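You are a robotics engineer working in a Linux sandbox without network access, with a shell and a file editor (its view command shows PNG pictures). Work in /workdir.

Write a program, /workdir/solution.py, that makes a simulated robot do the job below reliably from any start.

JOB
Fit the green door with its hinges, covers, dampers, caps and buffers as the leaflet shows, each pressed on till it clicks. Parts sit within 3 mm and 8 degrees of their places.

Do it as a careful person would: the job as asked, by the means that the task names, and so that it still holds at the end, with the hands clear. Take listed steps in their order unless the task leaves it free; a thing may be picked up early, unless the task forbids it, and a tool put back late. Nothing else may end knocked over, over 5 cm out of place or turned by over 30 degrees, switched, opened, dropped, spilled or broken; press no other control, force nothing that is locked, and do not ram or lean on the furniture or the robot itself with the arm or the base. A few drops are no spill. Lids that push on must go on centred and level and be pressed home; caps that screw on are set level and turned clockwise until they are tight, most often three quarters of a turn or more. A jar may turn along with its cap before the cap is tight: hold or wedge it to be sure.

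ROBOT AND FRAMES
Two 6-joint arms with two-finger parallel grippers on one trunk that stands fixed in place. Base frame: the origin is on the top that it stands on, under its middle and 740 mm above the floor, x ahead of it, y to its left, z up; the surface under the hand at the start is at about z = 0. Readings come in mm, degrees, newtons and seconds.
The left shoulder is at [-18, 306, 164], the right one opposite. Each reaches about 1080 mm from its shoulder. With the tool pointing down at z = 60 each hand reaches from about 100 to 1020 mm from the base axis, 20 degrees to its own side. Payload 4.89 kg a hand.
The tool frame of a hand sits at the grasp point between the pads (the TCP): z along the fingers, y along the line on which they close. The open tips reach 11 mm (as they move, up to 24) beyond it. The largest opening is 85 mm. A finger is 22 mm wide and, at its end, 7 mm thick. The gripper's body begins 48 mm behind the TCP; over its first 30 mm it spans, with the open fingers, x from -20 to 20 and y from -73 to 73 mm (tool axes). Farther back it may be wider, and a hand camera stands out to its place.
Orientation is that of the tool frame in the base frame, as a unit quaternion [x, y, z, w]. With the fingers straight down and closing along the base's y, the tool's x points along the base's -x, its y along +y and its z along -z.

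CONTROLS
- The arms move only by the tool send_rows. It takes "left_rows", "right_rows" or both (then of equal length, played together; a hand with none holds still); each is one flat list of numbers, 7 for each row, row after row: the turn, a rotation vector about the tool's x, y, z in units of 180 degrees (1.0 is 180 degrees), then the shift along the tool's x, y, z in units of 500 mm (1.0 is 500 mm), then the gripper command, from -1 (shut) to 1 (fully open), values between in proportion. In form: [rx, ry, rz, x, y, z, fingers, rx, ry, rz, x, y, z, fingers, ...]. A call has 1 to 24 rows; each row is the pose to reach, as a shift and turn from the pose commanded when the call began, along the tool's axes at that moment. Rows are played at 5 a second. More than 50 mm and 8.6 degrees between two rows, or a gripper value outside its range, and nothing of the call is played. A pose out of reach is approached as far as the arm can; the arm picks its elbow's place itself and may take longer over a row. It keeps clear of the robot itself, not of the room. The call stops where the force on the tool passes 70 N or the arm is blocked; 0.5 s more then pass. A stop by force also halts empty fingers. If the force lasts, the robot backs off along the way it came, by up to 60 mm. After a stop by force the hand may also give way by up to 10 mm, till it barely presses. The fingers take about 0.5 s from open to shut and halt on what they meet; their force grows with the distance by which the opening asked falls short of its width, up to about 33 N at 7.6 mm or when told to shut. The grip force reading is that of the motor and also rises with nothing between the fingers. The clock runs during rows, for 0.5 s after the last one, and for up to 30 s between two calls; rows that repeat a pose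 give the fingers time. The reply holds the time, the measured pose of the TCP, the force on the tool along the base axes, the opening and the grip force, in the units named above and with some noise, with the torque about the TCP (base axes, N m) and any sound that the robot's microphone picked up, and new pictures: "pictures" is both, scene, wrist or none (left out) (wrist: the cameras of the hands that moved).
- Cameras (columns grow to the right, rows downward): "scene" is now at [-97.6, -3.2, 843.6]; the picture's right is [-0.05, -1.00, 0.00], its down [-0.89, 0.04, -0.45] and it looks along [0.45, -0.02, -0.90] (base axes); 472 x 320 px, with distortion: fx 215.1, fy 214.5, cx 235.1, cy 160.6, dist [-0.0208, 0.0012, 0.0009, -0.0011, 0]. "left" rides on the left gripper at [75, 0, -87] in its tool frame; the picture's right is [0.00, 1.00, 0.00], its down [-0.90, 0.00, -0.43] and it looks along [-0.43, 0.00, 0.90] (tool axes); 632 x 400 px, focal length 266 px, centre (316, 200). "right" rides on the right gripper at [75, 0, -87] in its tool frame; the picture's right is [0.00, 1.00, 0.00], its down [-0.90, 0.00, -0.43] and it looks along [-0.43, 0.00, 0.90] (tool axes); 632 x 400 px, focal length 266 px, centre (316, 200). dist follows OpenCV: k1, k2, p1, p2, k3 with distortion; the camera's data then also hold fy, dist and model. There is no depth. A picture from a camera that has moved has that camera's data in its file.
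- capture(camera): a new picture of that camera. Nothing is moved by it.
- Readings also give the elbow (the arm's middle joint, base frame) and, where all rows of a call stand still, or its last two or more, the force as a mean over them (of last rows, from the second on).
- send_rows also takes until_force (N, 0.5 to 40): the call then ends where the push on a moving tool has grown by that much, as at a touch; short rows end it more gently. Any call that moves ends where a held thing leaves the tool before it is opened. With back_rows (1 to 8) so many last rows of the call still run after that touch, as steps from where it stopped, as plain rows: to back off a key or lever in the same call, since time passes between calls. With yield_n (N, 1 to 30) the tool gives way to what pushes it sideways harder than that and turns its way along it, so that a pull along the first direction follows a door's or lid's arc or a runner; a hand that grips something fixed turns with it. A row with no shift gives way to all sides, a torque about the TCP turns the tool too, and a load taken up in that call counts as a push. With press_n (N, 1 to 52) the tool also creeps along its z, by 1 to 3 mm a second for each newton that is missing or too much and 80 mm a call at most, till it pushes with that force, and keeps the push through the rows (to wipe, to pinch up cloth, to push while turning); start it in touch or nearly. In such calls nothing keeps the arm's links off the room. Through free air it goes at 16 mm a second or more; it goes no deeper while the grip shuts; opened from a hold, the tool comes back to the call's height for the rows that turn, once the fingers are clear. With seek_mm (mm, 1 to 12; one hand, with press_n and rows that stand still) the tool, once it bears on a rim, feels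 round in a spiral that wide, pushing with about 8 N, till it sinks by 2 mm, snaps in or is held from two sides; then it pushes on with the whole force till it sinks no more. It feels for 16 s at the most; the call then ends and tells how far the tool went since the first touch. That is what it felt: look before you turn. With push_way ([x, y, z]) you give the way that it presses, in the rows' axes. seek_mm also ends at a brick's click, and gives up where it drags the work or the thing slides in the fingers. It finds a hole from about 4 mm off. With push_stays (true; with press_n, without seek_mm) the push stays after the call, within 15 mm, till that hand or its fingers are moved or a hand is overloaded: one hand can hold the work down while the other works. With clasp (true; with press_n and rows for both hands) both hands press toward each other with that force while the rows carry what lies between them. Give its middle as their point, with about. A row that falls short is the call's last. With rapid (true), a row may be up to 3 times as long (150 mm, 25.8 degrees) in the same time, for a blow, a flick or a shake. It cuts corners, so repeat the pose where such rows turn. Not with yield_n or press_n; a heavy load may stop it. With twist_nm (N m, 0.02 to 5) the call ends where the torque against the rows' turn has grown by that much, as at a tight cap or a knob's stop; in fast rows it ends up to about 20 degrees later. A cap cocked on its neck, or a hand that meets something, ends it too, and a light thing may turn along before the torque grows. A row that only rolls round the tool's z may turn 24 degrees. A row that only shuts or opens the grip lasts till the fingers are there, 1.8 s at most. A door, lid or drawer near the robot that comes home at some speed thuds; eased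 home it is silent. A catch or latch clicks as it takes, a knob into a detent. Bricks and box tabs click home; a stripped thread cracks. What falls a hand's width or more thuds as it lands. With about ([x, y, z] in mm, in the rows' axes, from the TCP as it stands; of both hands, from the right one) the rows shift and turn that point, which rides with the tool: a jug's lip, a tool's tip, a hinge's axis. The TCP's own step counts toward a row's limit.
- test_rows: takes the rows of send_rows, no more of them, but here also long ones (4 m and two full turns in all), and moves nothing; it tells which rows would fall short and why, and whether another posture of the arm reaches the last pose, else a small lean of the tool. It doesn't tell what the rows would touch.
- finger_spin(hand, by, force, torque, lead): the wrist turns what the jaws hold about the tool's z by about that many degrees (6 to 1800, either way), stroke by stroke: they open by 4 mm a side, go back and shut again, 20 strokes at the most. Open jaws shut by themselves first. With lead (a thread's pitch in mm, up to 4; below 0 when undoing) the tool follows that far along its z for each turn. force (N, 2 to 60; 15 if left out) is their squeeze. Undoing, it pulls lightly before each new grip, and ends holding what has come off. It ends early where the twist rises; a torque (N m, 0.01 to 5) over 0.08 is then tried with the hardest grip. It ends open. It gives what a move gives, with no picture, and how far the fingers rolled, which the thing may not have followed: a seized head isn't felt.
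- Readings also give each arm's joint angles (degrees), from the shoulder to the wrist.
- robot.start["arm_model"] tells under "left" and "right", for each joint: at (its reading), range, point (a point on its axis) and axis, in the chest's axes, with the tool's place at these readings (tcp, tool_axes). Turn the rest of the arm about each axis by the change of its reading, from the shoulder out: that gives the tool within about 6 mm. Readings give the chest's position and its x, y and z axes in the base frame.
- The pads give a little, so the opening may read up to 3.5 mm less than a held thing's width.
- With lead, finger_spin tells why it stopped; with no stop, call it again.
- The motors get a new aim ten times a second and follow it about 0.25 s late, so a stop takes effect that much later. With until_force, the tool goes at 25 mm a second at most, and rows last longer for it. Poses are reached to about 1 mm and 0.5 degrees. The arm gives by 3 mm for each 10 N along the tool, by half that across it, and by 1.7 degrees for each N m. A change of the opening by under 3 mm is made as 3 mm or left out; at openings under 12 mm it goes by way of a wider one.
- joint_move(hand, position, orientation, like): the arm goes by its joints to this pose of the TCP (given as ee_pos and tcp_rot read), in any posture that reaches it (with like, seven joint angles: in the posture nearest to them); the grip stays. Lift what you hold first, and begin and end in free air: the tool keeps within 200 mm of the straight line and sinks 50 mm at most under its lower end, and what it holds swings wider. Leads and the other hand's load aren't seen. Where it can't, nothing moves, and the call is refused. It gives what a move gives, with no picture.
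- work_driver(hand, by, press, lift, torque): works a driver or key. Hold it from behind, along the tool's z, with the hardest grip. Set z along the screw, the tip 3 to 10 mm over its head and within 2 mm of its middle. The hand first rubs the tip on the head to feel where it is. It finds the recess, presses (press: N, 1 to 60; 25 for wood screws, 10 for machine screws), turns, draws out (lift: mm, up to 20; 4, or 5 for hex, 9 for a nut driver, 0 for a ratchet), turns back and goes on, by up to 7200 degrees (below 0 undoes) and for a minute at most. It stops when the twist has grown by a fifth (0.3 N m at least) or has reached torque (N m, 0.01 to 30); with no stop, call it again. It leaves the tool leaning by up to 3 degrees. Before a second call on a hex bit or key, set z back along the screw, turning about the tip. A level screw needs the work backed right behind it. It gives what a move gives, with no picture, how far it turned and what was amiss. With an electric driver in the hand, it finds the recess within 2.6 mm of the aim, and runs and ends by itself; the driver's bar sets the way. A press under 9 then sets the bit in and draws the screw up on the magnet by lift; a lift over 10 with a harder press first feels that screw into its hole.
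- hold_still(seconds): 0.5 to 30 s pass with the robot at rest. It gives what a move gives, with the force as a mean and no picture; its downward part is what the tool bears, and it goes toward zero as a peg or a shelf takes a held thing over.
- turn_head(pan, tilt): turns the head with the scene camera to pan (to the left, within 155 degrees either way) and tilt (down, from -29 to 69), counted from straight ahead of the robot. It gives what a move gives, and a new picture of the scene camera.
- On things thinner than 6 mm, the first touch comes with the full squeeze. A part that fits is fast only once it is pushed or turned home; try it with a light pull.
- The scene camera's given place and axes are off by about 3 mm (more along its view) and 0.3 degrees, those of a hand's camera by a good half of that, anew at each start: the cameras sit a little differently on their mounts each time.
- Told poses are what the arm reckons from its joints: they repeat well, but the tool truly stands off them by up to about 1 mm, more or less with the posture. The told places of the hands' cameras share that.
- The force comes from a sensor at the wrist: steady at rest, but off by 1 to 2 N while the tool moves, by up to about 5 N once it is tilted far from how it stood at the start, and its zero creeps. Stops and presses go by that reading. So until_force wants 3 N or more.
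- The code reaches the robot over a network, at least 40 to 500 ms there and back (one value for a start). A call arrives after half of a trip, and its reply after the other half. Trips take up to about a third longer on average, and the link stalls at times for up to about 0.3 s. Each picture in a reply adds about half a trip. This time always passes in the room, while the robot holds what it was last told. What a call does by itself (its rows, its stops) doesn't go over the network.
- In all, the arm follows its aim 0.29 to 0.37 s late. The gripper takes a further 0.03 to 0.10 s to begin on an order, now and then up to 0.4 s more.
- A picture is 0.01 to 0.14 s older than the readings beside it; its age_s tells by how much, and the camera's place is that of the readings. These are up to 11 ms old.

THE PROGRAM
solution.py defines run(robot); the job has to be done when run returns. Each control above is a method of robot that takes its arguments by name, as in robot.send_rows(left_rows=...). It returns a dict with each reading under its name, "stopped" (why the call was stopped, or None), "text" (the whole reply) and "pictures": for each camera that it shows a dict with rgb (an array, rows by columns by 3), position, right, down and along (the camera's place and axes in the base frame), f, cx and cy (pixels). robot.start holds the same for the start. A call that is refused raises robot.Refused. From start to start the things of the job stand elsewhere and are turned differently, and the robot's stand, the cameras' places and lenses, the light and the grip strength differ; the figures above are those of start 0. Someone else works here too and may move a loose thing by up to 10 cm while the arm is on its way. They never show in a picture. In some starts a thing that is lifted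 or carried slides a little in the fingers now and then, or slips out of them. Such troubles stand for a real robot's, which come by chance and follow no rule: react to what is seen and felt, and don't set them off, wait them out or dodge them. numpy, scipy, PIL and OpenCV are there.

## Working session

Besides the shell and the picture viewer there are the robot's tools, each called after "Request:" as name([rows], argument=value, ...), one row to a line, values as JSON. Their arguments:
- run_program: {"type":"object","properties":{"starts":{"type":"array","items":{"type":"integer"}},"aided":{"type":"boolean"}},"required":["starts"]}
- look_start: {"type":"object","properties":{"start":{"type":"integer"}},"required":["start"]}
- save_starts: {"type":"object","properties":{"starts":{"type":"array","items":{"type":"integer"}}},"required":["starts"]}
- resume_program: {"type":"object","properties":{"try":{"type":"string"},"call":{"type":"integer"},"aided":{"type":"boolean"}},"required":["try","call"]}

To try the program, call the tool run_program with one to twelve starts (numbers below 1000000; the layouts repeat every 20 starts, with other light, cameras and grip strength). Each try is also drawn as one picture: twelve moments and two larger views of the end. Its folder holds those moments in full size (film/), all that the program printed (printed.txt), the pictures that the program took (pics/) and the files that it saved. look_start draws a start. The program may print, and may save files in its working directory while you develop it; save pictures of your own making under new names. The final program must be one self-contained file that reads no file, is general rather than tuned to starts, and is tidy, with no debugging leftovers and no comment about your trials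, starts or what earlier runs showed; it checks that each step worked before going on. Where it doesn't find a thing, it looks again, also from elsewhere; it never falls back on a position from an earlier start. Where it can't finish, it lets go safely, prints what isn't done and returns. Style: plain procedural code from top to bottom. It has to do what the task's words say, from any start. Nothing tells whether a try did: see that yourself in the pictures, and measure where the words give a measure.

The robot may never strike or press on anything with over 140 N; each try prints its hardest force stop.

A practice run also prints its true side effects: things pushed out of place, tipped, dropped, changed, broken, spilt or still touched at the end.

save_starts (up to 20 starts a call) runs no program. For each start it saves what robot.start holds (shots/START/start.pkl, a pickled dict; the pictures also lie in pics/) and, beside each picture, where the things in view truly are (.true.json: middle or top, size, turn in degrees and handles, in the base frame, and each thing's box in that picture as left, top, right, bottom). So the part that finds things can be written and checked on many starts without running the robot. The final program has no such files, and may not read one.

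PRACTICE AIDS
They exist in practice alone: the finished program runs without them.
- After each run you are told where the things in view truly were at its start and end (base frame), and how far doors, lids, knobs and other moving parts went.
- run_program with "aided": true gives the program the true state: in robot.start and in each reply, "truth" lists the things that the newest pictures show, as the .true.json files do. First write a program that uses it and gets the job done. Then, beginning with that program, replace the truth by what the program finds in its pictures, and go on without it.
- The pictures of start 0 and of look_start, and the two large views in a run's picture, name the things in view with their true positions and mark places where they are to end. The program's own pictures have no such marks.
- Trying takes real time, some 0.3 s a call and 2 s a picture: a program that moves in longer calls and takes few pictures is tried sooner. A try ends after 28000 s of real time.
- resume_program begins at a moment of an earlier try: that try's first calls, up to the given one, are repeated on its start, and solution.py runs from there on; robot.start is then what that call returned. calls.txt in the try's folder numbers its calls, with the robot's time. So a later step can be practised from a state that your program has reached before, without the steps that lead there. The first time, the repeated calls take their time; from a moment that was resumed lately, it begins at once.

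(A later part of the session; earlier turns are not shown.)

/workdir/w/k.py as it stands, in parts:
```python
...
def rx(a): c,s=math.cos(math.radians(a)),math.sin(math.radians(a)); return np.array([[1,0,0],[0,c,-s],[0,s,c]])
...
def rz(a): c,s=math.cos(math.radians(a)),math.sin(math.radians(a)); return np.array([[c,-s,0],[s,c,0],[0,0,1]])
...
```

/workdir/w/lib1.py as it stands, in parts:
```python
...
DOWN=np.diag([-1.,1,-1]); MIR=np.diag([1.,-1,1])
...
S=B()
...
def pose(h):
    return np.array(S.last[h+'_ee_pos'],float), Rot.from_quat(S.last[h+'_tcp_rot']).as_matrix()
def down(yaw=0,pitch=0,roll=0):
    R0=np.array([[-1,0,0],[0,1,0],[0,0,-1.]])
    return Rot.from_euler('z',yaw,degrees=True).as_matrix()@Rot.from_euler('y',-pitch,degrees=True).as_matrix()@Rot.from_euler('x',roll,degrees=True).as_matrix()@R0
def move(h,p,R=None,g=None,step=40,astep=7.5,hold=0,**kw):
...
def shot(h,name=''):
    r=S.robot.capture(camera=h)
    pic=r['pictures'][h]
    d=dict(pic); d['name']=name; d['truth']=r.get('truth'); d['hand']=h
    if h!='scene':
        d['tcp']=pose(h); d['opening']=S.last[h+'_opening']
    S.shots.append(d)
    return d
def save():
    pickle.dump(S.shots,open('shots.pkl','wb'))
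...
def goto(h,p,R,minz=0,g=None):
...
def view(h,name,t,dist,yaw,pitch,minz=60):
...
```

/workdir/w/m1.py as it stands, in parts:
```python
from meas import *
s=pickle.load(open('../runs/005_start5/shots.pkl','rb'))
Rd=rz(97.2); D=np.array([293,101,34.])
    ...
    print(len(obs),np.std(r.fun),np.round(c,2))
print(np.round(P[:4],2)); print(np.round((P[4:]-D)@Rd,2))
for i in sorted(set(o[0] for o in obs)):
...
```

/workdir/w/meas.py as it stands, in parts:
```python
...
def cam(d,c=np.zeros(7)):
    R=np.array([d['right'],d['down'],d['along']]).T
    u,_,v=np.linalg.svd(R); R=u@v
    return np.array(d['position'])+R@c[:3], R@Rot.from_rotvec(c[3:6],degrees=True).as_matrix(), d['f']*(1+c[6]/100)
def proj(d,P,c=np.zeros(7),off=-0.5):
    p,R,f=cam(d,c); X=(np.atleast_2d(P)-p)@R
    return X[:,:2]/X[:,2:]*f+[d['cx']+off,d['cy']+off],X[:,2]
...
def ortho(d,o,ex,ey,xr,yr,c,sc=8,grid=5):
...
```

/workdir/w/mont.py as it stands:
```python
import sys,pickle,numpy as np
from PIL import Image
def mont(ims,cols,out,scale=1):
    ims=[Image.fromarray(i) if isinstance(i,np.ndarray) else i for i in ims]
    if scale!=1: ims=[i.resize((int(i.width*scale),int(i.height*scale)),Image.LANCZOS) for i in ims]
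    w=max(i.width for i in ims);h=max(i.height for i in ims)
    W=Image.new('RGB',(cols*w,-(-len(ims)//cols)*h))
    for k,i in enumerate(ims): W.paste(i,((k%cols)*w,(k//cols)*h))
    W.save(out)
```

View /workdir/w/a.png

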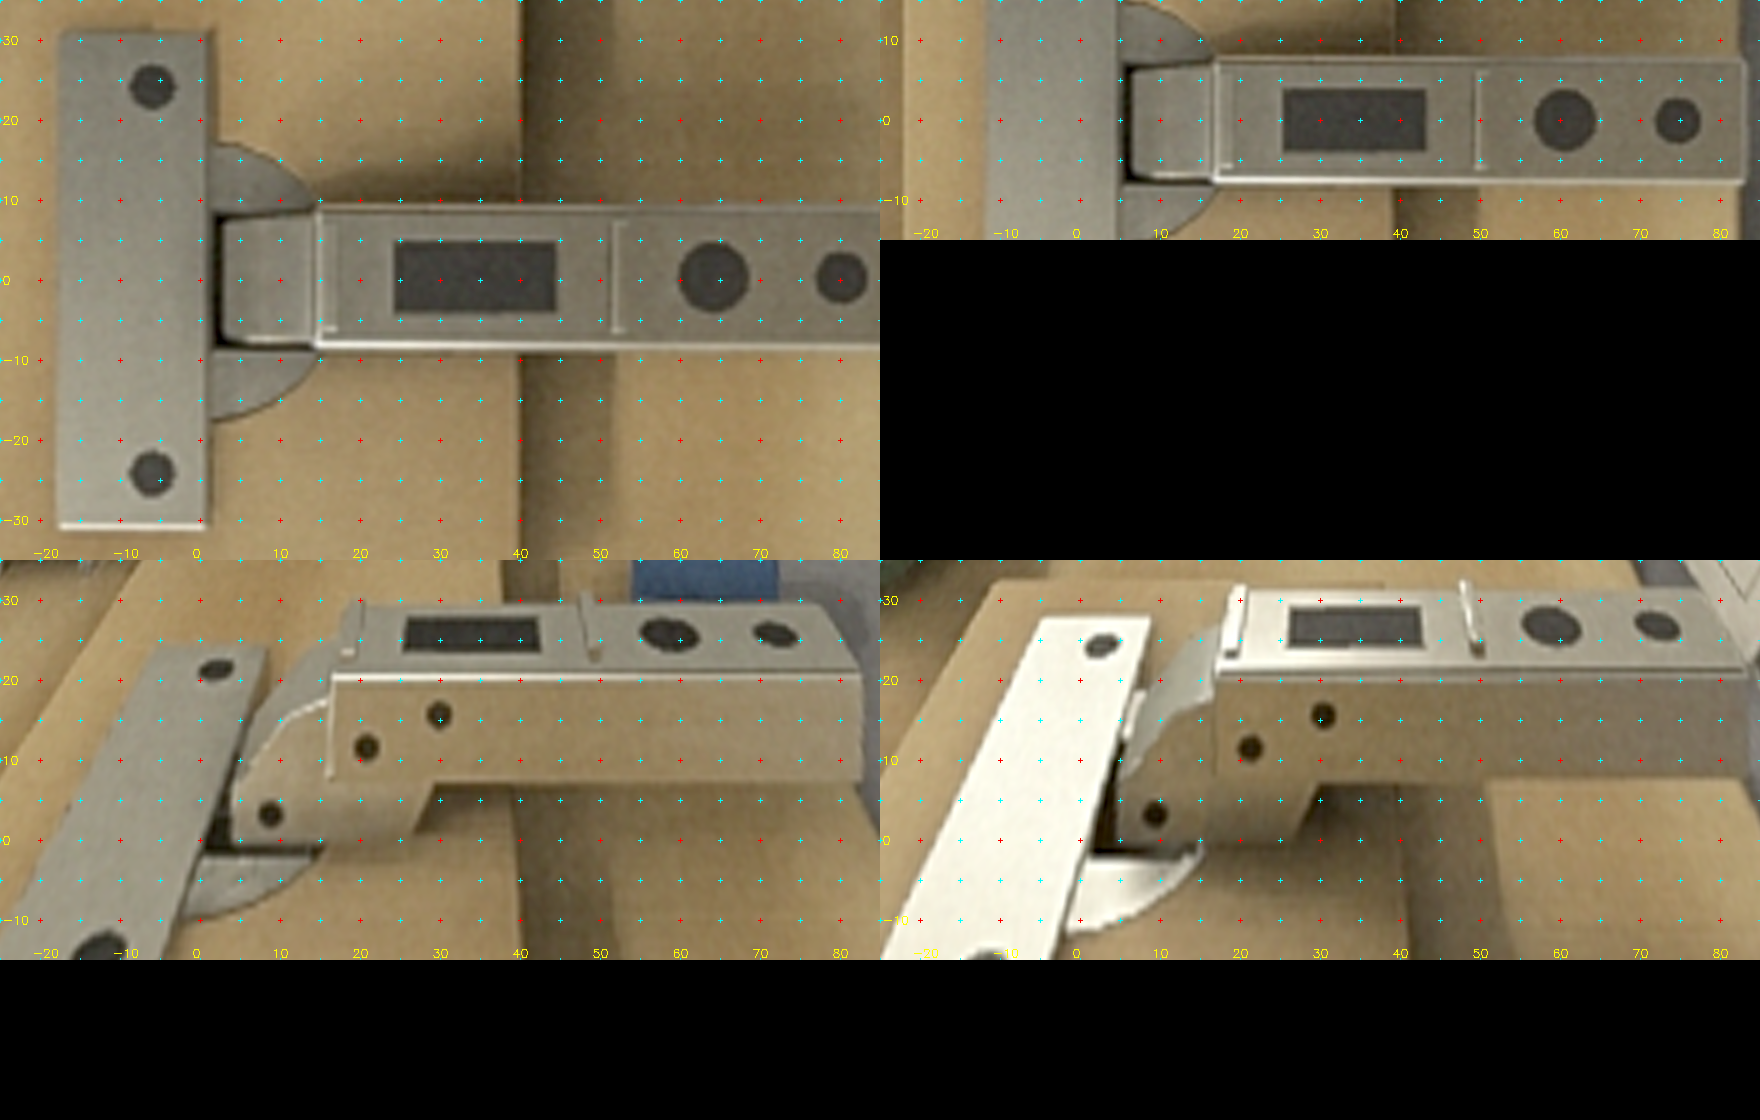

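```bash
cd /workdir
cd w; cat > fit0.py <<'E'
import cv2
from scipy.spatial import ConvexHull
def frame(R=np.eye(3),p=(0,0,0)):
    T=np.eye(4); T[:3,:3]=R; T[:3,3]=p; return T
def put(T,P): return np.asarray(P,float)@T[:3,:3].T+T[:3,3]
inv=np.linalg.inv
def solid(points):
    P=np.array(points,float); hull=ConvexHull(P)
    planes=np.unique(np.round(hull.equations,5)+0.0,axis=0)
    return {'corners':P,'planes':planes,'hull':hull}
def box(x0,x1,y0,y1,z0,z1): return solid([(x,y,z) for x in (x0,x1) for y in (y0,y1) for z in (z0,z1)])
def ring(r,n=20): 
    a=np.arange(n)*2*np.pi/n; return np.c_[r*np.cos(a),r*np.sin(a)]
def peg(x,y,z0,z1,r0,r1,n=20): return solid([(x+a,y+b,z) for z,r in ((z0,r0),(z1,r1)) for a,b in ring(r,n)])
def inside(solids,P,margin=0):
    hit=np.zeros(len(P),bool)
    for s in solids: hit|=(P@s['planes'][:,:3].T+s['planes'][:,3]).max(1)<margin
    return hit
def hidden(solids,P,eye):
    hit=np.zeros(len(P),bool)
    for s in solids:
        a=P@s['planes'][:,:3].T+s['planes'][:,3]; b=s['planes'][:,:3]@eye+s['planes'][:,3]
        t=a/(a-b+1e-12)
        enter=np.where(a>b,t,0).max(1).clip(0); leave=np.where(a<=b,t,1).min(1).clip(None,1)
        hit|=enter<leave
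    return hit
def unit(v): return v/np.linalg.norm(v,axis=-1,keepdims=True)
def model(solids,marks=(),step=1.5):
    rows=[]
    for s in solids:
        hull=s['hull']
        for i,tri in enumerate(hull.simplices):
            for k,j in enumerate(hull.neighbors[i]):
                n1,n2=hull.equations[i,:3],hull.equations[j,:3]
                if j<i or n1@n2>0.9999: continue
                a,b=s['corners'][np.delete(tri,k)]; n=max(1,round(np.linalg.norm(b-a)/step))
                P=a+np.outer((np.arange(n)+0.5)/n,b-a)
                keep=~inside(solids,P+0.2*unit(n1-n2*(n1@n2))-0.02*n2)&~inside(solids,P+0.2*unit(n2-n1*(n1@n2))-0.02*n1)
                rows+=[np.r_[p,unit(b-a),n1,n2,0 if n1@n2<0.8 else 1] for p in P[keep]]
    for outline,normal in marks:
        for a,b in zip(outline,np.roll(outline,-1,0)):
            n=max(1,round(np.linalg.norm(b-a)/step))
            rows+=[np.r_[a+(b-a)*(k+0.5)/n,unit(b-a),normal,normal,2] for k in range(n)]
    E=np.array(rows)
    return {'solids':solids,'at':E[:,:3],'along':E[:,3:6],'n1':E[:,6:9],'n2':E[:,9:12],'type':E[:,12]}
UPZ=np.array([0,0,1.])
def dot(x,y,z,r): return (np.c_[ring(r,12)+[x,y],np.full(12,z)],UPZ)
KN=[(4.5,1),(4.5,7),(7,12.5),(11,17),(17,19.5),(17,1)]
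MODELS={
'hinge':model([box(-18,1,-31,31,0,2),box(17,83,-8,8,8,22),peg(0,0,-11,0,17.2,17.2,24),peg(-6,24,-9,0,3.8,3.8,12),peg(-6,-24,-9,0,3.8,3.8,12),
   solid([(x,y,z) for x,z in KN for y in (-7.2,7.2)]),solid([(x,y,z) for x,z in ((17,1),(26,1),(29.5,8),(17,8)) for y in (-7.2,7.2)])],
   [dot(-6,24,2,2.85),dot(-6,-24,2,2.85),dot(60,0,22,3.95),dot(74,0,22,2.9),(np.array([(25,-4,22),(43,-4,22),(43,4,22),(25,4,22.)]),UPZ)]),
'cover':model([box(-11.5,11.5,-34.5,34.5,-2,4),box(-11.5,11.5,-34.5,-31.5,-4,-2),box(-11.5,11.5,31.5,34.5,-4,-2)]),
'damper':model([box(-14,14,-11.5,11.5,-1.5,10.5),box(-14,14,-11.5,-8.5,-10.5,-1.5),box(-14,14,8.5,11.5,-10.5,-1.5),solid([(x,a,4.5+b) for x in (-25,-14) for a,b in ring(3.5,16)])]),
'cap':model([box(-15,15,-11,11,3,6),box(-15,15,-11,-8.3,-6,3),box(-15,15,8.3,11,-6,3)]),
'buffer':model([peg(0,0,0,9,7,6.5),peg(0,0,-9,0,3.8,3.8)]),
}
def pixels(view,P):
    X=(P-view['eye'])@view['axes']
    return X[...,:2]/X[...,2:]*view['f']+view['centre'],X
def edges(m,T,view):
    eye=put(inv(T),view['eye']); ray=eye-m['at']
    f1,f2=(ray*m['n1']).sum(1)>0,(ray*m['n2']).sum(1)>0
    k=np.flatnonzero(np.where(m['type']==1,f1!=f2,f1|f2))
    k=k[~hidden(m['solids'],m['at'][k]+0.05*(m['n1'][k]+m['n2'][k]),eye)]
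    P=put(T,m['at'][k])
    uv,X=pixels(view,P)
    t=unit(pixels(view,P+0.1*m['along'][k]@T[:3,:3].T)[0]-uv)
    n=np.c_[t[:,1],-t[:,0]]
    out=pixels(view,P+0.1*(m['n1'][k]+m['n2'][k])@T[:3,:3].T)[0]-uv
    n*=np.where(m['type'][k]==2,-1,np.sign((out*n).sum(1)))[:,None]
    return k,P,uv,X,n,(f1!=f2)[k]
def sample(img,uv):
    u=uv.astype(np.float32); s=u.shape[:-1]; u=u.reshape(s[0],-1,2)
    return cv2.remap(img,u,None,cv2.INTER_LINEAR,borderMode=cv2.BORDER_REPLICATE).reshape(*s,-1)
def mkview(d,c=np.zeros(7)):
    R=np.array([d['right'],d['down'],d['along']]).T
    u,_,v=np.linalg.svd(R); R=u@v
    img=cv2.GaussianBlur(d['rgb'].astype(np.float32),(0,0),0.6)
    return {'eye':np.array(d['position'])+R@c[:3],'axes':R@Rot.from_rotvec(c[3:6],degrees=True).as_matrix(),'f':d['f']*(1+c[6]/100),'centre':np.array([d['cx'],d['cy']])-0.5,'img':img,'rgb':d['rgb']}
def measure(m,T,view,reach):
    k,P,uv,X,n,sil=edges(m,T,view)
    s=np.arange(-reach-1.5,reach+1.6,0.5)
    t=np.c_[-n[:,1],n[:,0]]
    line=uv[:,None]+s[:,None]*n[:,None]
    prof=sum(sample(view['img'],line+a*t[:,None]) for a in (-1,0,1))/3
    g=(prof[:,2:]-prof[:,:-2]); lev=(prof[:,2:]+prof[:,:-2]).mean(2)/2; s=s[1:-1]
    gm=g.mean(2)
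    st=np.sqrt(gm**2+3*((g-gm[...,None])**2).sum(2))
    st=np.where(m['type'][k,None]==2,np.maximum(gm,0),st)
    peak=(st[:,1:-1]>=st[:,:-2])&(st[:,1:-1]>st[:,2:])
    rel=st/(lev+20)
    val=peak*np.minimum(rel[:,1:-1],0.25)*np.exp(-0.5*(s[1:-1]/(0.6*reach))**2)
    j=val.argmax(1)+1; i=np.arange(len(j))
    a,b,c=st[i,j-1],st[i,j],st[i,j+1]
    off=s[j]+0.5*np.clip(0.5*(a-c)/(a-2*b+c-1e-6),-0.5,0.5)
    w=np.clip((rel[i,j]-0.015)/0.08,0,1)*(val.max(1)>0)
    gx=np.c_[n,-(n*X[:,:2]).sum(1)/X[:,2]]*(view['f']/X[:,2:])@view['axes'].T
    return k,P,gx,off,w,sil
def refine(m,T,views,reaches=(6,5,4,3,3,2,2,1.5,1.5),detail=False):
    mid=m['at'].mean(0)
    for reach in reaches:
        M=[measure(m,T,v,reach) for v in views]
        k,P,gx,off,w,sil=(np.concatenate(a) for a in zip(*M))
        c=put(T,mid); J=np.c_[gx,np.cross(P-c,gx)/20]; x=np.zeros(6)
        for _ in range(4):
            ww=w*np.where(sil|(m['type'][k]==2),1,0.5)/(1+((off-J@x)/(0.25*reach))**2)
            x=np.linalg.solve((J.T*ww)@J+0.3*np.eye(6),J.T@(ww*off))
        T=frame(p=c+x[:3])@frame(Rot.from_rotvec(x[3:]/20).as_matrix())@frame(p=-c)@T
    r=off-J@x
    score=np.mean(w*np.exp(-0.5*(r/0.6)**2))
    return (T,score,k,r,w,gx) if detail else (T,score)
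def draw(m,T,view,size=300,r=None):
    k,P,uv,X,n,sil=edges(m,T,view)
    c=(uv.min(0)+uv.max(0))/2; r=r or (uv.max(0)-uv.min(0)).max()/2+10; sc=size/(2*r)
    A=np.array([[sc,0,size/2-c[0]*sc],[0,sc,size/2-c[1]*sc]])
    im=cv2.warpAffine(view['rgb'],A,(size,size),flags=cv2.INTER_CUBIC)
    im=(255*(im/255.)**0.7).astype(np.uint8)
    for p in uv@A[:,:2].T+A[:,2]: cv2.circle(im,(int(round(p[0])),int(round(p[1]))),1,(255,0,255),-1)
    return im
E
cat k.py fit0.py > f0.py; cat > m2.py <<'E'
from mont import *
from f0 import *
import time
s=pickle.load(open('../runs/005_start5/shots.pkl','rb'))
c=np.load('c5.npy')
init={'hinge':frame(rz(0),(420,348,25)),'cap':frame(rz(-85),(359,447,15)),'cover':frame(rz(249),(280,472,13)),'damper':frame(rz(-9),(501.4,417,20)),'buffer':frame(rz(-10)@rx(93),(471,491,16))}
ims=[]
for n,T in init.items():
    V=[mkview(d,c) for d in s if d['name']==n]
    m=MODELS[n]
    t=time.time();T,sc,k,r,w,gx=refine(m,T,V,detail=True)
    print(n,np.round(T[:3,3],2),np.round(Rot.from_matrix(T[:3,:3]).as_euler('ZYX',degrees=True),1),round(sc,2),time.time()-t,len(m['at']))
    for v in V: 
        T1,s1=refine(m,T,[v],(2,2,1.5,1.5)); print('   ',np.round(put(T1,m['at'].mean(0))-put(T,m['at'].mean(0)),2),round(s1,2),end='')
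    print()
    ims+=[draw(m,T,V[i]) for i in np.linspace(0,len(V)-1,6).astype(int)]
mont(ims,6,'a.png')
E
python3 m2.py
```

```text
hinge [419.6  347.78  24.02] [ 0.  -0.2  0. ] 0.63 0.17711520195007324 1088
    [ 0.2  -0.14  0.6 ] 0.78    [-0.32 -0.11  0.34] 0.73    [-0.22 -0.07  0.09] 0.62    [ 0.33 -0.02  1.69] 0.79    [-0.25 -0.18  0.07] 0.62    [ 0.31 -0.39 -0.67] 0.68    [0.45 0.32 0.31] 0.58    [-0.1  -0.68 -0.98] 0.6    [-0.02  0.21  0.54] 0.8
cap [358.49 446.82  13.93] [-85.5   0.6   0.3] 0.77 0.04572892189025879 236
    [-0.19  0.25  1.44] 0.95    [-0.39 -0.33  0.41] 0.83    [ 0.04 -0.01  1.59] 0.93    [-0.4  -1.33  1.13] 0.82    [-0.16  0.52  0.62] 0.88    [0.07 0.31 0.28] 0.87    [0.3  0.24 0.38] 0.81    [ 0.23 -0.08  0.2 ] 0.9
cover [279.6  472.03  11.25] [-1.116e+02  5.000e-01  1.000e-01] 0.65 0.03463125228881836 298
    [ 0.08 -0.4  -0.15] 0.85    [ 0.82 -0.31 -0.51] 0.85    [ 1.91 -0.42 -4.24] 0.9    [ 2.19 -0.14 -4.67] 0.87    [-2.97 -0.55 -3.17] 0.81
damper [500.11 416.83  18.18] [-9.2  1.8  0.5] 0.54 0.08746886253356934 382
    [-0.37 -0.15 -2.07] 0.79    [ 2.93 -0.18 -1.94] 0.72    [ 2.86  2.61 -4.46] 0.63    [-0.25  0.08 -2.13] 0.79    [-0.04  3.51 -2.43] 0.79    [ 3.31 -2.6  -4.46] 0.69    [ 0.63 -2.03 -1.69] 0.8    [-1.25 -2.02 -3.24] 0.66    [-0.39  0.18 -0.52] 0.9    [-1.69 -0.18 -2.48] 0.79
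buffer [470.32 490.64  15.14] [ 6.6  0.4 92.6] 0.65 0.046422481536865234 300
    [-0.22  0.1  -1.54] 0.78    [ 0.75 -0.36 -0.59] 0.74    [ 1.26  1.09 -2.21] 0.69    [ 0.12  0.31 -0.66] 0.71    [-0.31 -0.18  0.37] 0.73    [ 1.25 -1.05 -1.85] 0.76    [0.02 0.3  0.27] 0.72    [-0.89 -0.47 -1.47] 0.64    [-0.13 -0.16 -1.12] 0.8    [-0.1  -0.11 -0.09] 0.77
```

View /workdir/w/a.png

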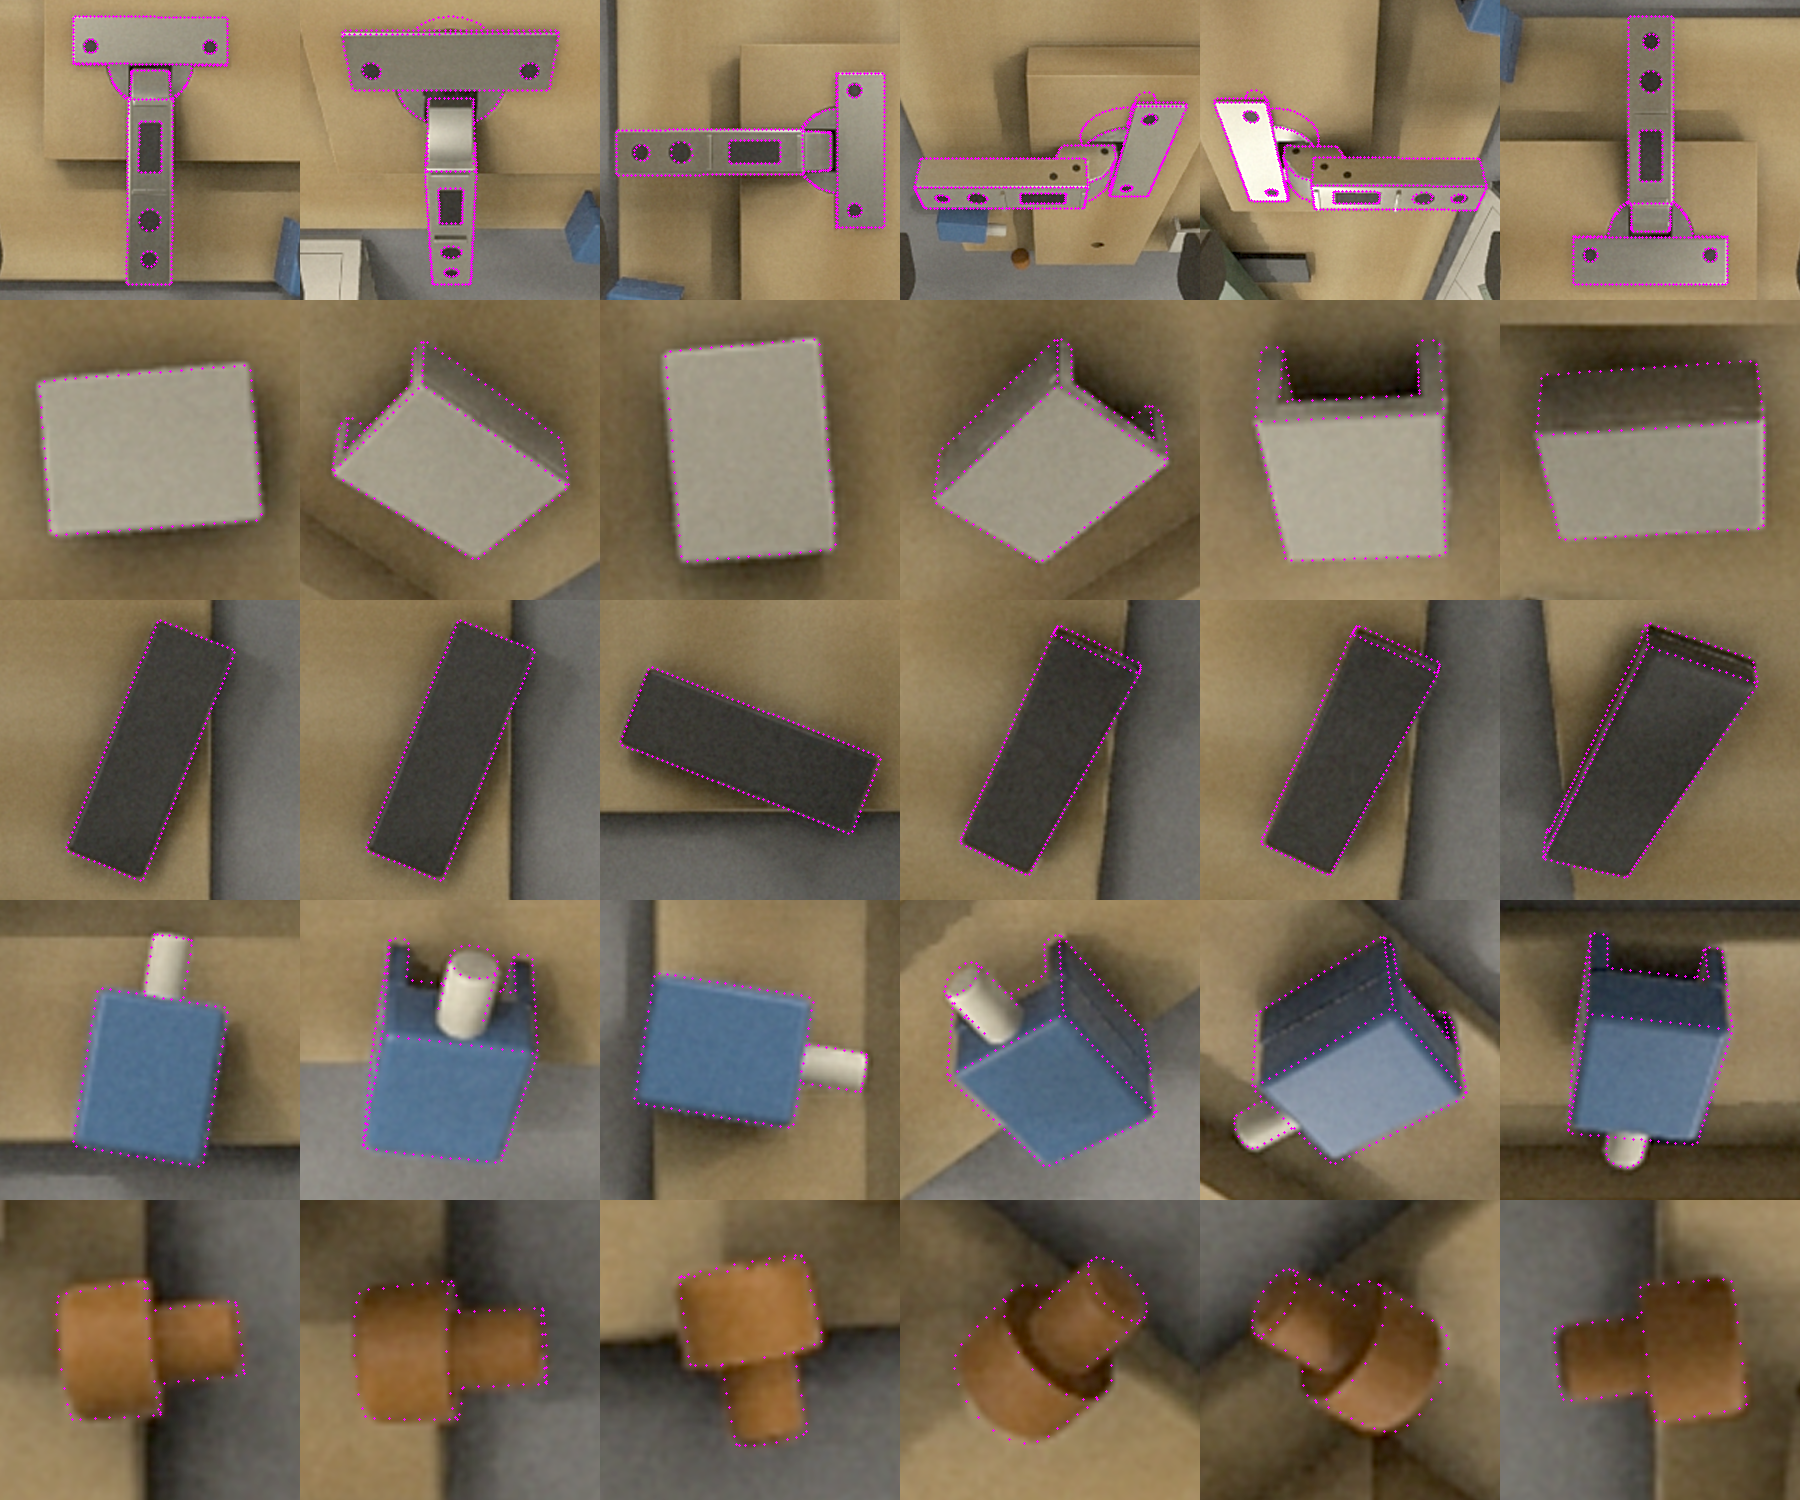

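```bash
cd /workdir; cat w/lib1.py w/fit0.py > w/lib2.py; cat >> w/lib2.py <<'E'
def tip(w): return math.sqrt(57.15**2-(w/2-5.35)**2)-43.42+11
def G(w): return w/42.5-1
def say(tag,h):
    r=S.last
    extra={k:v for k,v in r.items() if not k.startswith(('left_','right_','chest','head')) and k not in('text','pictures','truth','time_s') and v is not None}
    print(tag,r['time_s'],'p',r[h+'_ee_pos'],'F',r[h+'_contact_force'],'M',r[h+'_torque'],'w',r[h+'_opening'],r[h+'_finger_force'],extra)
def rel(h,d,n=1,hold=0,g=None,**kw):
    if g is not None: S.grip[h]=g
    R0=pose(h)[1]; d=R0.T@np.array(d,float); rows=[]
    for i in list(range(1,n+1))+[n]*hold: rows+=[0,0,0]+list(d*i/n/500)+[S.grip[h]]
    S.last=S.robot.send_rows(**{h+'_rows':[float(x) for x in rows]},**kw)
def settle(h,p,R):
    move(h,p,R,hold=1); move(h,p,R,hold=1)
def hop(h,p,R,z=150,g=None):
    p0=pose(h)[0]
    if p0[2]<z-5: move(h,[p0[0],p0[1],z])
    goto(h,[p[0],p[1],max(z,p[2])],R,g=g); settle(h,p,R)
def truth(*names):
    r=S.robot.capture(camera='left')
    for o in r.get('truth') or []:
        if any(n in o['name'] for n in names): print('   T',o['name'],o['centre'],o['yaw'],o['tilt'],o['foot_top_z'])
E
cat w/lib2.py > solution.py; cat >> solution.py <<'E'
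def run(robot):
    init(robot)
    h='left'
    goto('right',[330,-250,200],down(90,65))
    for w in (85,50,23,0):
        hop(h,[330,-20,70],down(90,0),100,G(w)); rel(h,[0,0,0],1,2); shot('right','grip%d'%w)
        rel(h,[0,0,-30],6,until_force=4); say('touch %d'%w,h); rel(h,[0,0,0],1,2); say('  still',h)
    hop(h,[330,-20,70],down(0,0),100,G(23)); shot('right','gripside')
    goto('right',[400,-400,300],down(0,0))
    H=frame(rz(0),(419.6,347.8,25))
    Gp=frame(DOWN,(32,0,7+tip(16)))
    P=H@Gp
    hop(h,P[:3,3]+[0,0,40],P[:3,:3],150,G(34)); settle(h,P[:3,3],P[:3,:3]); shot(h,'pre'); say('pre',h)
    rel(h,[0,0,0],1,3,g=-1); say('shut',h); shot(h,'held')
    rel(h,[0,0,30],6,1); say('lift',h); shot(h,'held')
    C=frame(rz(97.2),(293,101,34))@frame(rz(90),(-114.88,73.17,0))
    P=C@Gp
    hop(h,P[:3,3]+[0,0,18],P[:3,:3],150); say('hover',h); shot(h,'hover')
    rel(h,[0,0,-22],10,until_force=4); say('touch',h); print(S.last['text']); shot(h,'touch')
    for n in (5,10,15,20,25,30):
        rel(h,[0,0,0],1,7,press_n=n); say('press %d'%n,h)
    print(S.last['text'])
    shot(h,'pressed'); truth('door','hinge')
    rel(h,[0,0,0],1,2,g=G(34)); rel(h,[0,0,40],2,1); shot(h,'after'); truth('door','hinge')
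    save()
E
```

```text
(no output)
```

Request:
run_program(starts=[5], aided=true)

```text
start 5: the program ran to its end; ended at 119 s after 69 calls; force stops 0; side effects: none; picture: runs/006_start5/film.png
truly, at the start (base frame, mm): green cupboard door middle [293.0, 101.0, 25.0], turned 97.0 degrees; cup hinge middle [453.0, 348.0, 32.0], turned -90.0 degrees; cup hinge middle [453.0, -168.0, 32.0], turned -90.0 degrees; cup cover middle [280.0, 472.0, 13.0], turned 159.0 degrees; cup cover middle [501.0, -310.0, 11.0], turned 148.0 degrees; hinge damper middle [496.0, 418.0, 20.0], turned -99.0 degrees; hinge damper middle [364.0, -218.0, 20.0], turned 66.0 degrees; arm cap middle [359.0, 447.0, 15.0], turned -175.0 degrees; arm cap middle [344.0, -285.0, 15.0], turned -132.0 degrees; door buffer middle [471.0, 491.0, 16.0], turned -10.0 degrees; door buffer middle [257.0, -167.0, 16.0], turned 130.0 degrees; cracked rubber mount middle [292.0, -555.0, 28.0], turned -90.0 degrees; cracked rubber mount middle [247.0, -555.0, 28.0], turned -90.0 degrees; new rubber mount middle [292.0, -595.0, 28.0], turned -90.0 degrees; new rubber mount middle [247.0, -595.0, 28.0], turned -90.0 degrees; cracked rubber mount middle [202.0, -555.0, 28.0], turned -90.0 degrees
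truly, at the end (base frame, mm): green cupboard door middle [293.0, 101.0, 25.0], turned 98.0 degrees; cup hinge middle [205.0, -27.0, 42.0], turned 98.0 degrees; cup hinge middle [453.0, -168.0, 32.0], turned -90.0 degrees; cup cover middle [280.0, 472.0, 13.0], turned 159.0 degrees; cup cover middle [501.0, -311.0, 11.0], turned 148.0 degrees; hinge damper middle [364.0, -218.0, 20.0], turned 66.0 degrees; arm cap middle [359.0, 447.0, 15.0], turned -175.0 degrees; arm cap middle [344.0, -285.0, 15.0], turned -132.0 degrees; door buffer middle [257.0, -167.0, 16.0], turned 130.0 degrees; hinge parts board middle [365.0, 90.0, 13.0], turned -90.0 degrees; cracked rubber mount middle [292.0, -555.0, 28.0], turned -90.0 degrees; cracked rubber mount middle [247.0, -555.0, 28.0], turned -90.0 degrees; new rubber mount middle [292.0, -595.0, 28.0], turned -90.0 degrees; new rubber mount middle [247.0, -595.0, 28.0], turned -90.0 degrees; cracked rubber mount middle [202.0, -555.0, 28.0], turned -90.0 degrees; pad plate middle [395.0, -625.0, 5.0], turned -90.0 degrees
1.5 p [203.0, -26.9, 66.2] F [-1.0, 0.5, 8.3] M [0.16, -0.08, 0.02] w 16.0 41.4 {"left joints allow a turn about the tool's z of": [50.0, -290.0]}
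press 15 104.0 p [202.9, -27.1, 65.2] F [-2.8, 1.6, 14.8] M [0.2, -0.22, 0.02] w 16.0 41.3 {"left joints allow a turn about the tool's z of": [50.0, -290.0]}
press 20 106.6 p [202.3, -27.0, 63.4] F [-6.0, 3.4, 18.2] M [0.03, -0.13, 0.11] w 16.0 40.8 {"left joints allow a turn about the tool's z of": [50.0, -290.0]}
press 25 109.2 p [201.8, -26.6, 61.2] F [-9.4, 0.9, 22.3] M [-0.02, 0.06, 0.16] w 16.0 40.5 {"left joints allow a turn about the tool's z of": [50.0, -290.0]}
press 30 111.8 p [199.4, -27.3, 52.9] F [-16.9, 1.1, 26.2] M [-0.24, 0.28, 0.25] w 16.0 40.9 {"left joints allow a turn about the tool's z of": [50.0, -290.0]}
time_s: 111.8
left_ee_pos: [199.4, -27.3, 52.9]
left_tcp_rot: [0.998, 0.067, -0.004, 0.009]
left_contact_force: [-16.9, 1.1, 26.2]
left_mean force: [-13.67, 1.1, 23.53]
left_torque: [-0.24, 0.28, 0.25]
left_opening: 16.0
left_finger_force: 40.9
left_joint angles: [55.5, 10.7, 0.0, 126.5, 137.9, 89.0, -116.7]
left_elbow: [98.9, 351.0, 582.0]
right_ee_pos: [399.8, -399.6, 300.0]
right_tcp_rot: [0.0, 1.0, 0.0, 0.001]
right_contact_force: [-0.3, -0.4, 0.2]
right_mean force: [-0.4, -0.38, -0.2]
right_torque: [0.04, -0.04, 0.01]
right_opening: 85.2
right_finger_force: 0.1
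right_joint angles: [-19.8, -25.0, 0.0, 116.0, 91.2, 90.0, -19.8]
right_elbow: [-105.9, -353.0, 548.8]
left joints allow a turn about the tool's z of: [50.0, -290.0]
chest position: [-0.1, 0.1, 164.1]
chest axes: [[1.0, 0.0, 0.0002], [0.0, 1.0, 0.0], [-0.0002, 0.0, 1.0]]
head pan, tilt: [10.3, 61.9]
   T green cupboard door [289.0, 101.0, 36.0] 98.0 13 [0.0, 73.0]
   T cup hinge [200.0, -28.0, 31.0] 98.0 16 [-1.0, 63.0]
   T cup hinge [453.0, -168.0, 32.0] -90.0 0 [14.0, 50.0]
   T hinge damper [496.0, 418.0, 20.0] -99.0 0 [9.0, 30.0]
   T hinge damper [364.0, -218.0, 20.0] 66.0 0 [9.0, 30.0]
   T door buffer [257.0, -167.0, 16.0] 130.0 93 [8.0, 24.0]
   T hinge parts board [365.0, 90.0, 13.0] -90.0 0 [0.0, 25.0]
   T green cupboard door [293.0, 101.0, 25.0] 98.0 0 [15.0, 34.0]
   T cup hinge [205.0, -27.0, 42.0] 98.0 0 [24.0, 60.0]
   T cup hinge [453.0, -168.0, 32.0] -90.0 0 [14.0, 50.0]
   T hinge damper [496.0, 418.0, 20.0] -99.0 0 [9.0, 30.0]
   T hinge damper [364.0, -218.0, 20.0] 66.0 0 [9.0, 30.0]
   T door buffer [257.0, -167.0, 16.0] 130.0 93 [8.0, 24.0]
   T hinge parts board [365.0, 90.0, 13.0] -90.0 0 [0.0, 25.0]
```

```bash
cd /workdir; grep -v "^left_\|^right_\|^chest\|^head" runs/006_start5/printed.txt | sed 's/{"left joints[^]]*]//' | head -24; cd w; python3 -c "
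from mont import *
s=pickle.load(open('../runs/006_start5/shots.pkl','rb'))
mont([d['rgb'][::-1,::-1].copy() for d in s],4,'a.png',0.75)"
```

```text
touch 85 16.2 p [330.1, -20.1, 45.0] F [1.1, -0.3, 1.0] M [0.05, 0.09, 0.01] w 85.2 0.2 {'stopped': "stopped in row 6 (left hand): the force on the tool changed by as much as was asked; the commanded pose now lies on the row's line, as far along as the tool got", "left joints allow a turn about the tool's z of": [300.0, -40.0], 'stopped in row 6 (left hand)': "the force on the tool changed by as much as was asked; the commanded pose now lies on the row's line, as far along as the tool got"}
  still 17.8 p [329.9, -20.1, 45.0] F [0.6, -0.8, 0.6] M [0.07, 0.07, 0.02] w 85.2 0.2 }
touch 50 27.4 p [330.1, -20.3, 54.9] F [0.6, -1.4, 2.1] M [0.15, 0.07, 0.02] w 50.4 0.6 {'stopped': "stopped in row 5 (left hand): the force on the tool changed by as much as was asked; the commanded pose now lies on the row's line, as far along as the tool got", "left joints allow a turn about the tool's z of": [300.0, -40.0], 'stopped in row 5 (left hand)': "the force on the tool changed by as much as was asked; the commanded pose now lies on the row's line, as far along as the tool got"}
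  still 29.0 p [330.0, -20.3, 55.0] F [0.2, -0.9, 1.2] M [0.13, 0.01, 0.02] w 50.4 0.1 }
touch 23 38.5 p [330.1, -20.3, 57.9] F [0.6, -0.4, 1.7] M [0.08, 0.08, 0.02] w 23.2 0.0 {'stopped': "stopped in row 5 (left hand): the force on the tool changed by as much as was asked; the commanded pose now lies on the row's line, as far along as the tool got", "left joints allow a turn about the tool's z of": [300.0, -40.0], 'stopped in row 5 (left hand)': "the force on the tool changed by as much as was asked; the commanded pose now lies on the row's line, as far along as the tool got"}
  still 40.0 p [330.2, -20.3, 57.9] F [0.6, -0.5, 0.8] M [0.09, 0.09, 0.04] w 23.2 0.1 }
touch 0 49.5 p [329.7, -19.7, 57.7] F [0.1, -0.1, 1.0] M [0.02, 0.03, 0.03] w 0.0 30.7 {'stopped': "stopped in row 5 (left hand): the force on the tool changed by as much as was asked; the commanded pose now lies on the row's line, as far along as the tool got", "left joints allow a turn about the tool's z of": [300.0, -40.0], 'stopped in row 5 (left hand)': "the force on the tool changed by as much as was asked; the commanded pose now lies on the row's line, as far along as the tool got"}
  still 51.1 p [329.7, -19.7, 57.7] F [0.1, -0.1, 0.3] M [0.02, 0.04, 0.03] w 0.0 29.5 }
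pre 75.1 p [452.1, 347.8, 56.6] F [0.1, -1.4, 0.4] M [0.21, 0.02, 0.03] w 34.0 0.1 }
shut 77.6 p [452.1, 347.8, 56.6] F [0.1, -1.0, 0.2] M [0.14, 0.0, 0.02] w 16.0 40.4 }
lift 80.5 p [452.0, 347.8, 87.0] F [0.1, -0.8, -1.7] M [0.09, 0.01, 0.01] w 16.0 41.3 }
hover 92.3 p [203.1, -26.5, 84.2] F [-0.1, 0.2, -0.1] M [-0.03, -0.01, 0.0] w 16.0 40.5 }
touch 95.8 p [203.0, -26.8, 66.7] F [0.2, -0.6, 1.0] M [0.09, 0.01, 0.01] w 16.0 40.9 {'stopped': "stopped in row 10 (left hand): the force on the tool changed by as much as was asked; the commanded pose now lies on the row's line, as far along as the tool got", "left joints allow a turn about the tool's z of": [50.0, -290.0], 'stopped in row 10 (left hand)': "the force on the tool changed by as much as was asked; the commanded pose now lies on the row's line, as far along as the tool got"}
time_s: 95.8
left joints allow a turn about the tool's z of: [50.0, -290.0]
stopped in row 10 (left hand): the force on the tool changed by as much as was asked; the commanded pose now lies on the row's line, as far along as the tool got
press 5 98.9 p [203.0, -26.5, 66.5] F [0.1, -0.8, 3.3] M [0.11, 0.0, 0.02] w 16.0 40.4 }
press 10 101.5 p [203.0, -26.9, 66.2] F [-1.0, 0.5, 8.3] M [0.16, -0.08, 0.02] w 16.0 41.4 }
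press 15 104.0 p [202.9, -27.1, 65.2] F [-2.8, 1.6, 14.8] M [0.2, -0.22, 0.02] w 16.0 41.3 }
press 20 106.6 p [202.3, -27.0, 63.4] F [-6.0, 3.4, 18.2] M [0.03, -0.13, 0.11] w 16.0 40.8 }
press 25 109.2 p [201.8, -26.6, 61.2] F [-9.4, 0.9, 22.3] M [-0.02, 0.06, 0.16] w 16.0 40.5 }
press 30 111.8 p [199.4, -27.3, 52.9] F [-16.9, 1.1, 26.2] M [-0.24, 0.28, 0.25] w 16.0 40.9 }
time_s: 111.8
left joints allow a turn about the tool's z of: [50.0, -290.0]
```

View /workdir/w/a.png

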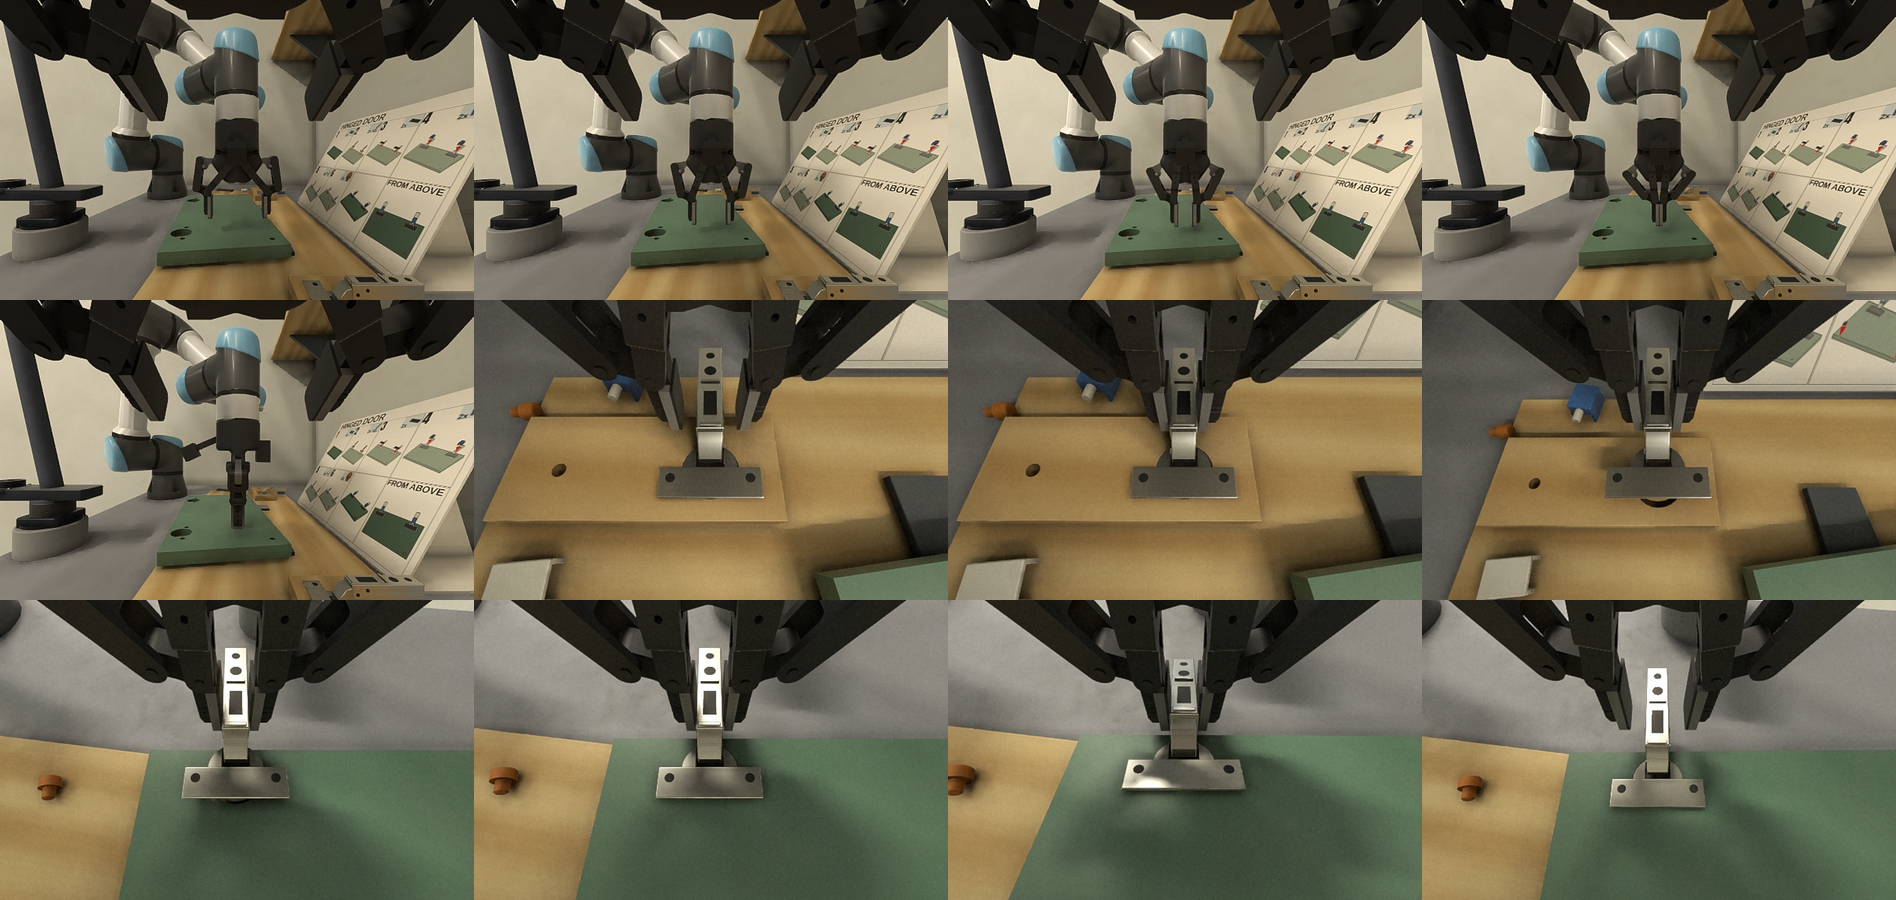

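```bash
cd /workdir/w; cat > m3.py <<'E'
exec(open('m1.py').read().split("print(np.round(P[:4]")[0].replace("print(","(lambda *a:0)("))
def run(free_f,off=-0.5,k1=False):
    def res(x):
        cc=x[:7].copy()
        if not free_f: cc[6]=0
        return np.concatenate([proj(s[i],x[7:].reshape(-1,3)[j],cc,off)[0][0]-u for i,j,u,_ in obs]+[x[:7]*0.02])
    r=least_squares(res,np.r_[c,P.ravel()],loss='soft_l1',f_scale=0.3); cc=r.x[:7]; Q=r.x[7:].reshape(-1,3)
    print(free_f,off,r.cost,np.round(cc,2)); print(np.round(Q[:4],2).tolist()); print(np.round((Q[4:]-D)@Rd,2).tolist())
    if not free_f: cc[6]=0; np.save('c5f.npy',cc)
run(True);run(False)
for i in (0,4,6,8,43,48):
    d=s[i]; p,R=d['tcp']; print(np.round(R.T@(d['position']-p),2),np.round(R.T@d['along'],4))
E
python3 m3.py
```

```text
True -0.5 2.3684866587611753 [-1.07 -0.6  -0.65  0.01  0.06  0.01  0.92]
[[413.6, 371.94, 26.06], [413.53, 323.58, 26.02], [480.04, 347.73, 46.27], [494.15, 347.73, 46.28]]
[[158.11, -71.91, -0.78], [-157.79, -72.38, -0.63], [138.97, 67.54, -1.11], [90.76, 67.37, -0.65], [-90.77, 67.18, -0.56], [-138.99, 67.17, -1.01]]
False -0.5 2.441952261250984 [-1.05 -0.56  1.56  0.02  0.06  0.01  0.  ]
[[413.82, 371.81, 26.18], [413.74, 323.72, 26.14], [479.89, 347.74, 46.24], [493.91, 347.75, 46.25]]
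[[158.15, -71.96, -0.71], [-157.85, -72.42, -0.57], [138.78, 67.48, -0.62], [90.86, 67.44, -0.74], [-90.84, 67.22, -0.57], [-138.76, 67.13, -0.52]]
[ 75.3    0.23 -86.59] [-0.4313  0.001   0.9022]
[ 75.28   0.27 -86.55] [-0.4303  0.0026  0.9027]
[ 75.33  -0.46 -87.01] [-0.4293  0.0021  0.9032]
[ 74.27  -0.11 -86.73] [-4.309e-01 -6.000e-04  9.024e-01]
[ 74.68  -0.38 -86.51] [-4.297e-01 -2.000e-04  9.030e-01]
[ 75.45  -0.09 -86.48] [-4.315e-01  5.000e-04  9.021e-01]
```

```bash
cd /workdir/w; cat > m4.py <<'E'
from meas import *
s=pickle.load(open('../runs/005_start5/shots.pkl','rb'))
c=np.load('c5f.npy'); z=np.zeros(7)
ex,ey,ez=np.eye(3)
room=[d for d in s if d['name']=='room']; rob=[d for d in s if d['name']=='robot']
s6=pickle.load(open('../runs/006_start5/shots.pkl','rb'))
a=ortho(room[3],[0,0,0],-ey,ex,(-900,900),(-150,850),z,0.55,50)
b=ortho(s[42],[365,90,8.4],-ey,ex,(-420,420),(-170,230),c,1.15,25)
p=s6[4]['tcp'][0]
print(s6[0]['position'])
g=[ortho(s6[i],[330,-20,70],ex,ez,(-110,110),(-35,165),z,2.2,10) for i in (0,2,3,4)]
l=ortho(rob[0],[0,-120,0],ex,ez,(300,800),(-20,320),z,1.3,25)
m=ortho(rob[0],[0,0,0],ex,ez,(-100,250),(-20,320),z,1.3,25)
W=Image.new('RGB',(1960,1460)); W.paste(Image.fromarray(a),(0,0)); W.paste(Image.fromarray(b),(990,0))
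for i,x in enumerate(g): W.paste(Image.fromarray(x),(i*485,580))
W.paste(Image.fromarray(l),(0,1020));W.paste(Image.fromarray(m),(700,1020))
W.paste(Image.fromarray(ortho(rob[0],[0,500,0],ex,ez,(300,900),(300,900),z,0.7,50)),(1200,1020))
W.save('a.png')
E
python3 m4.py
```

```text
[ 330.4 -361.   168.7]
```

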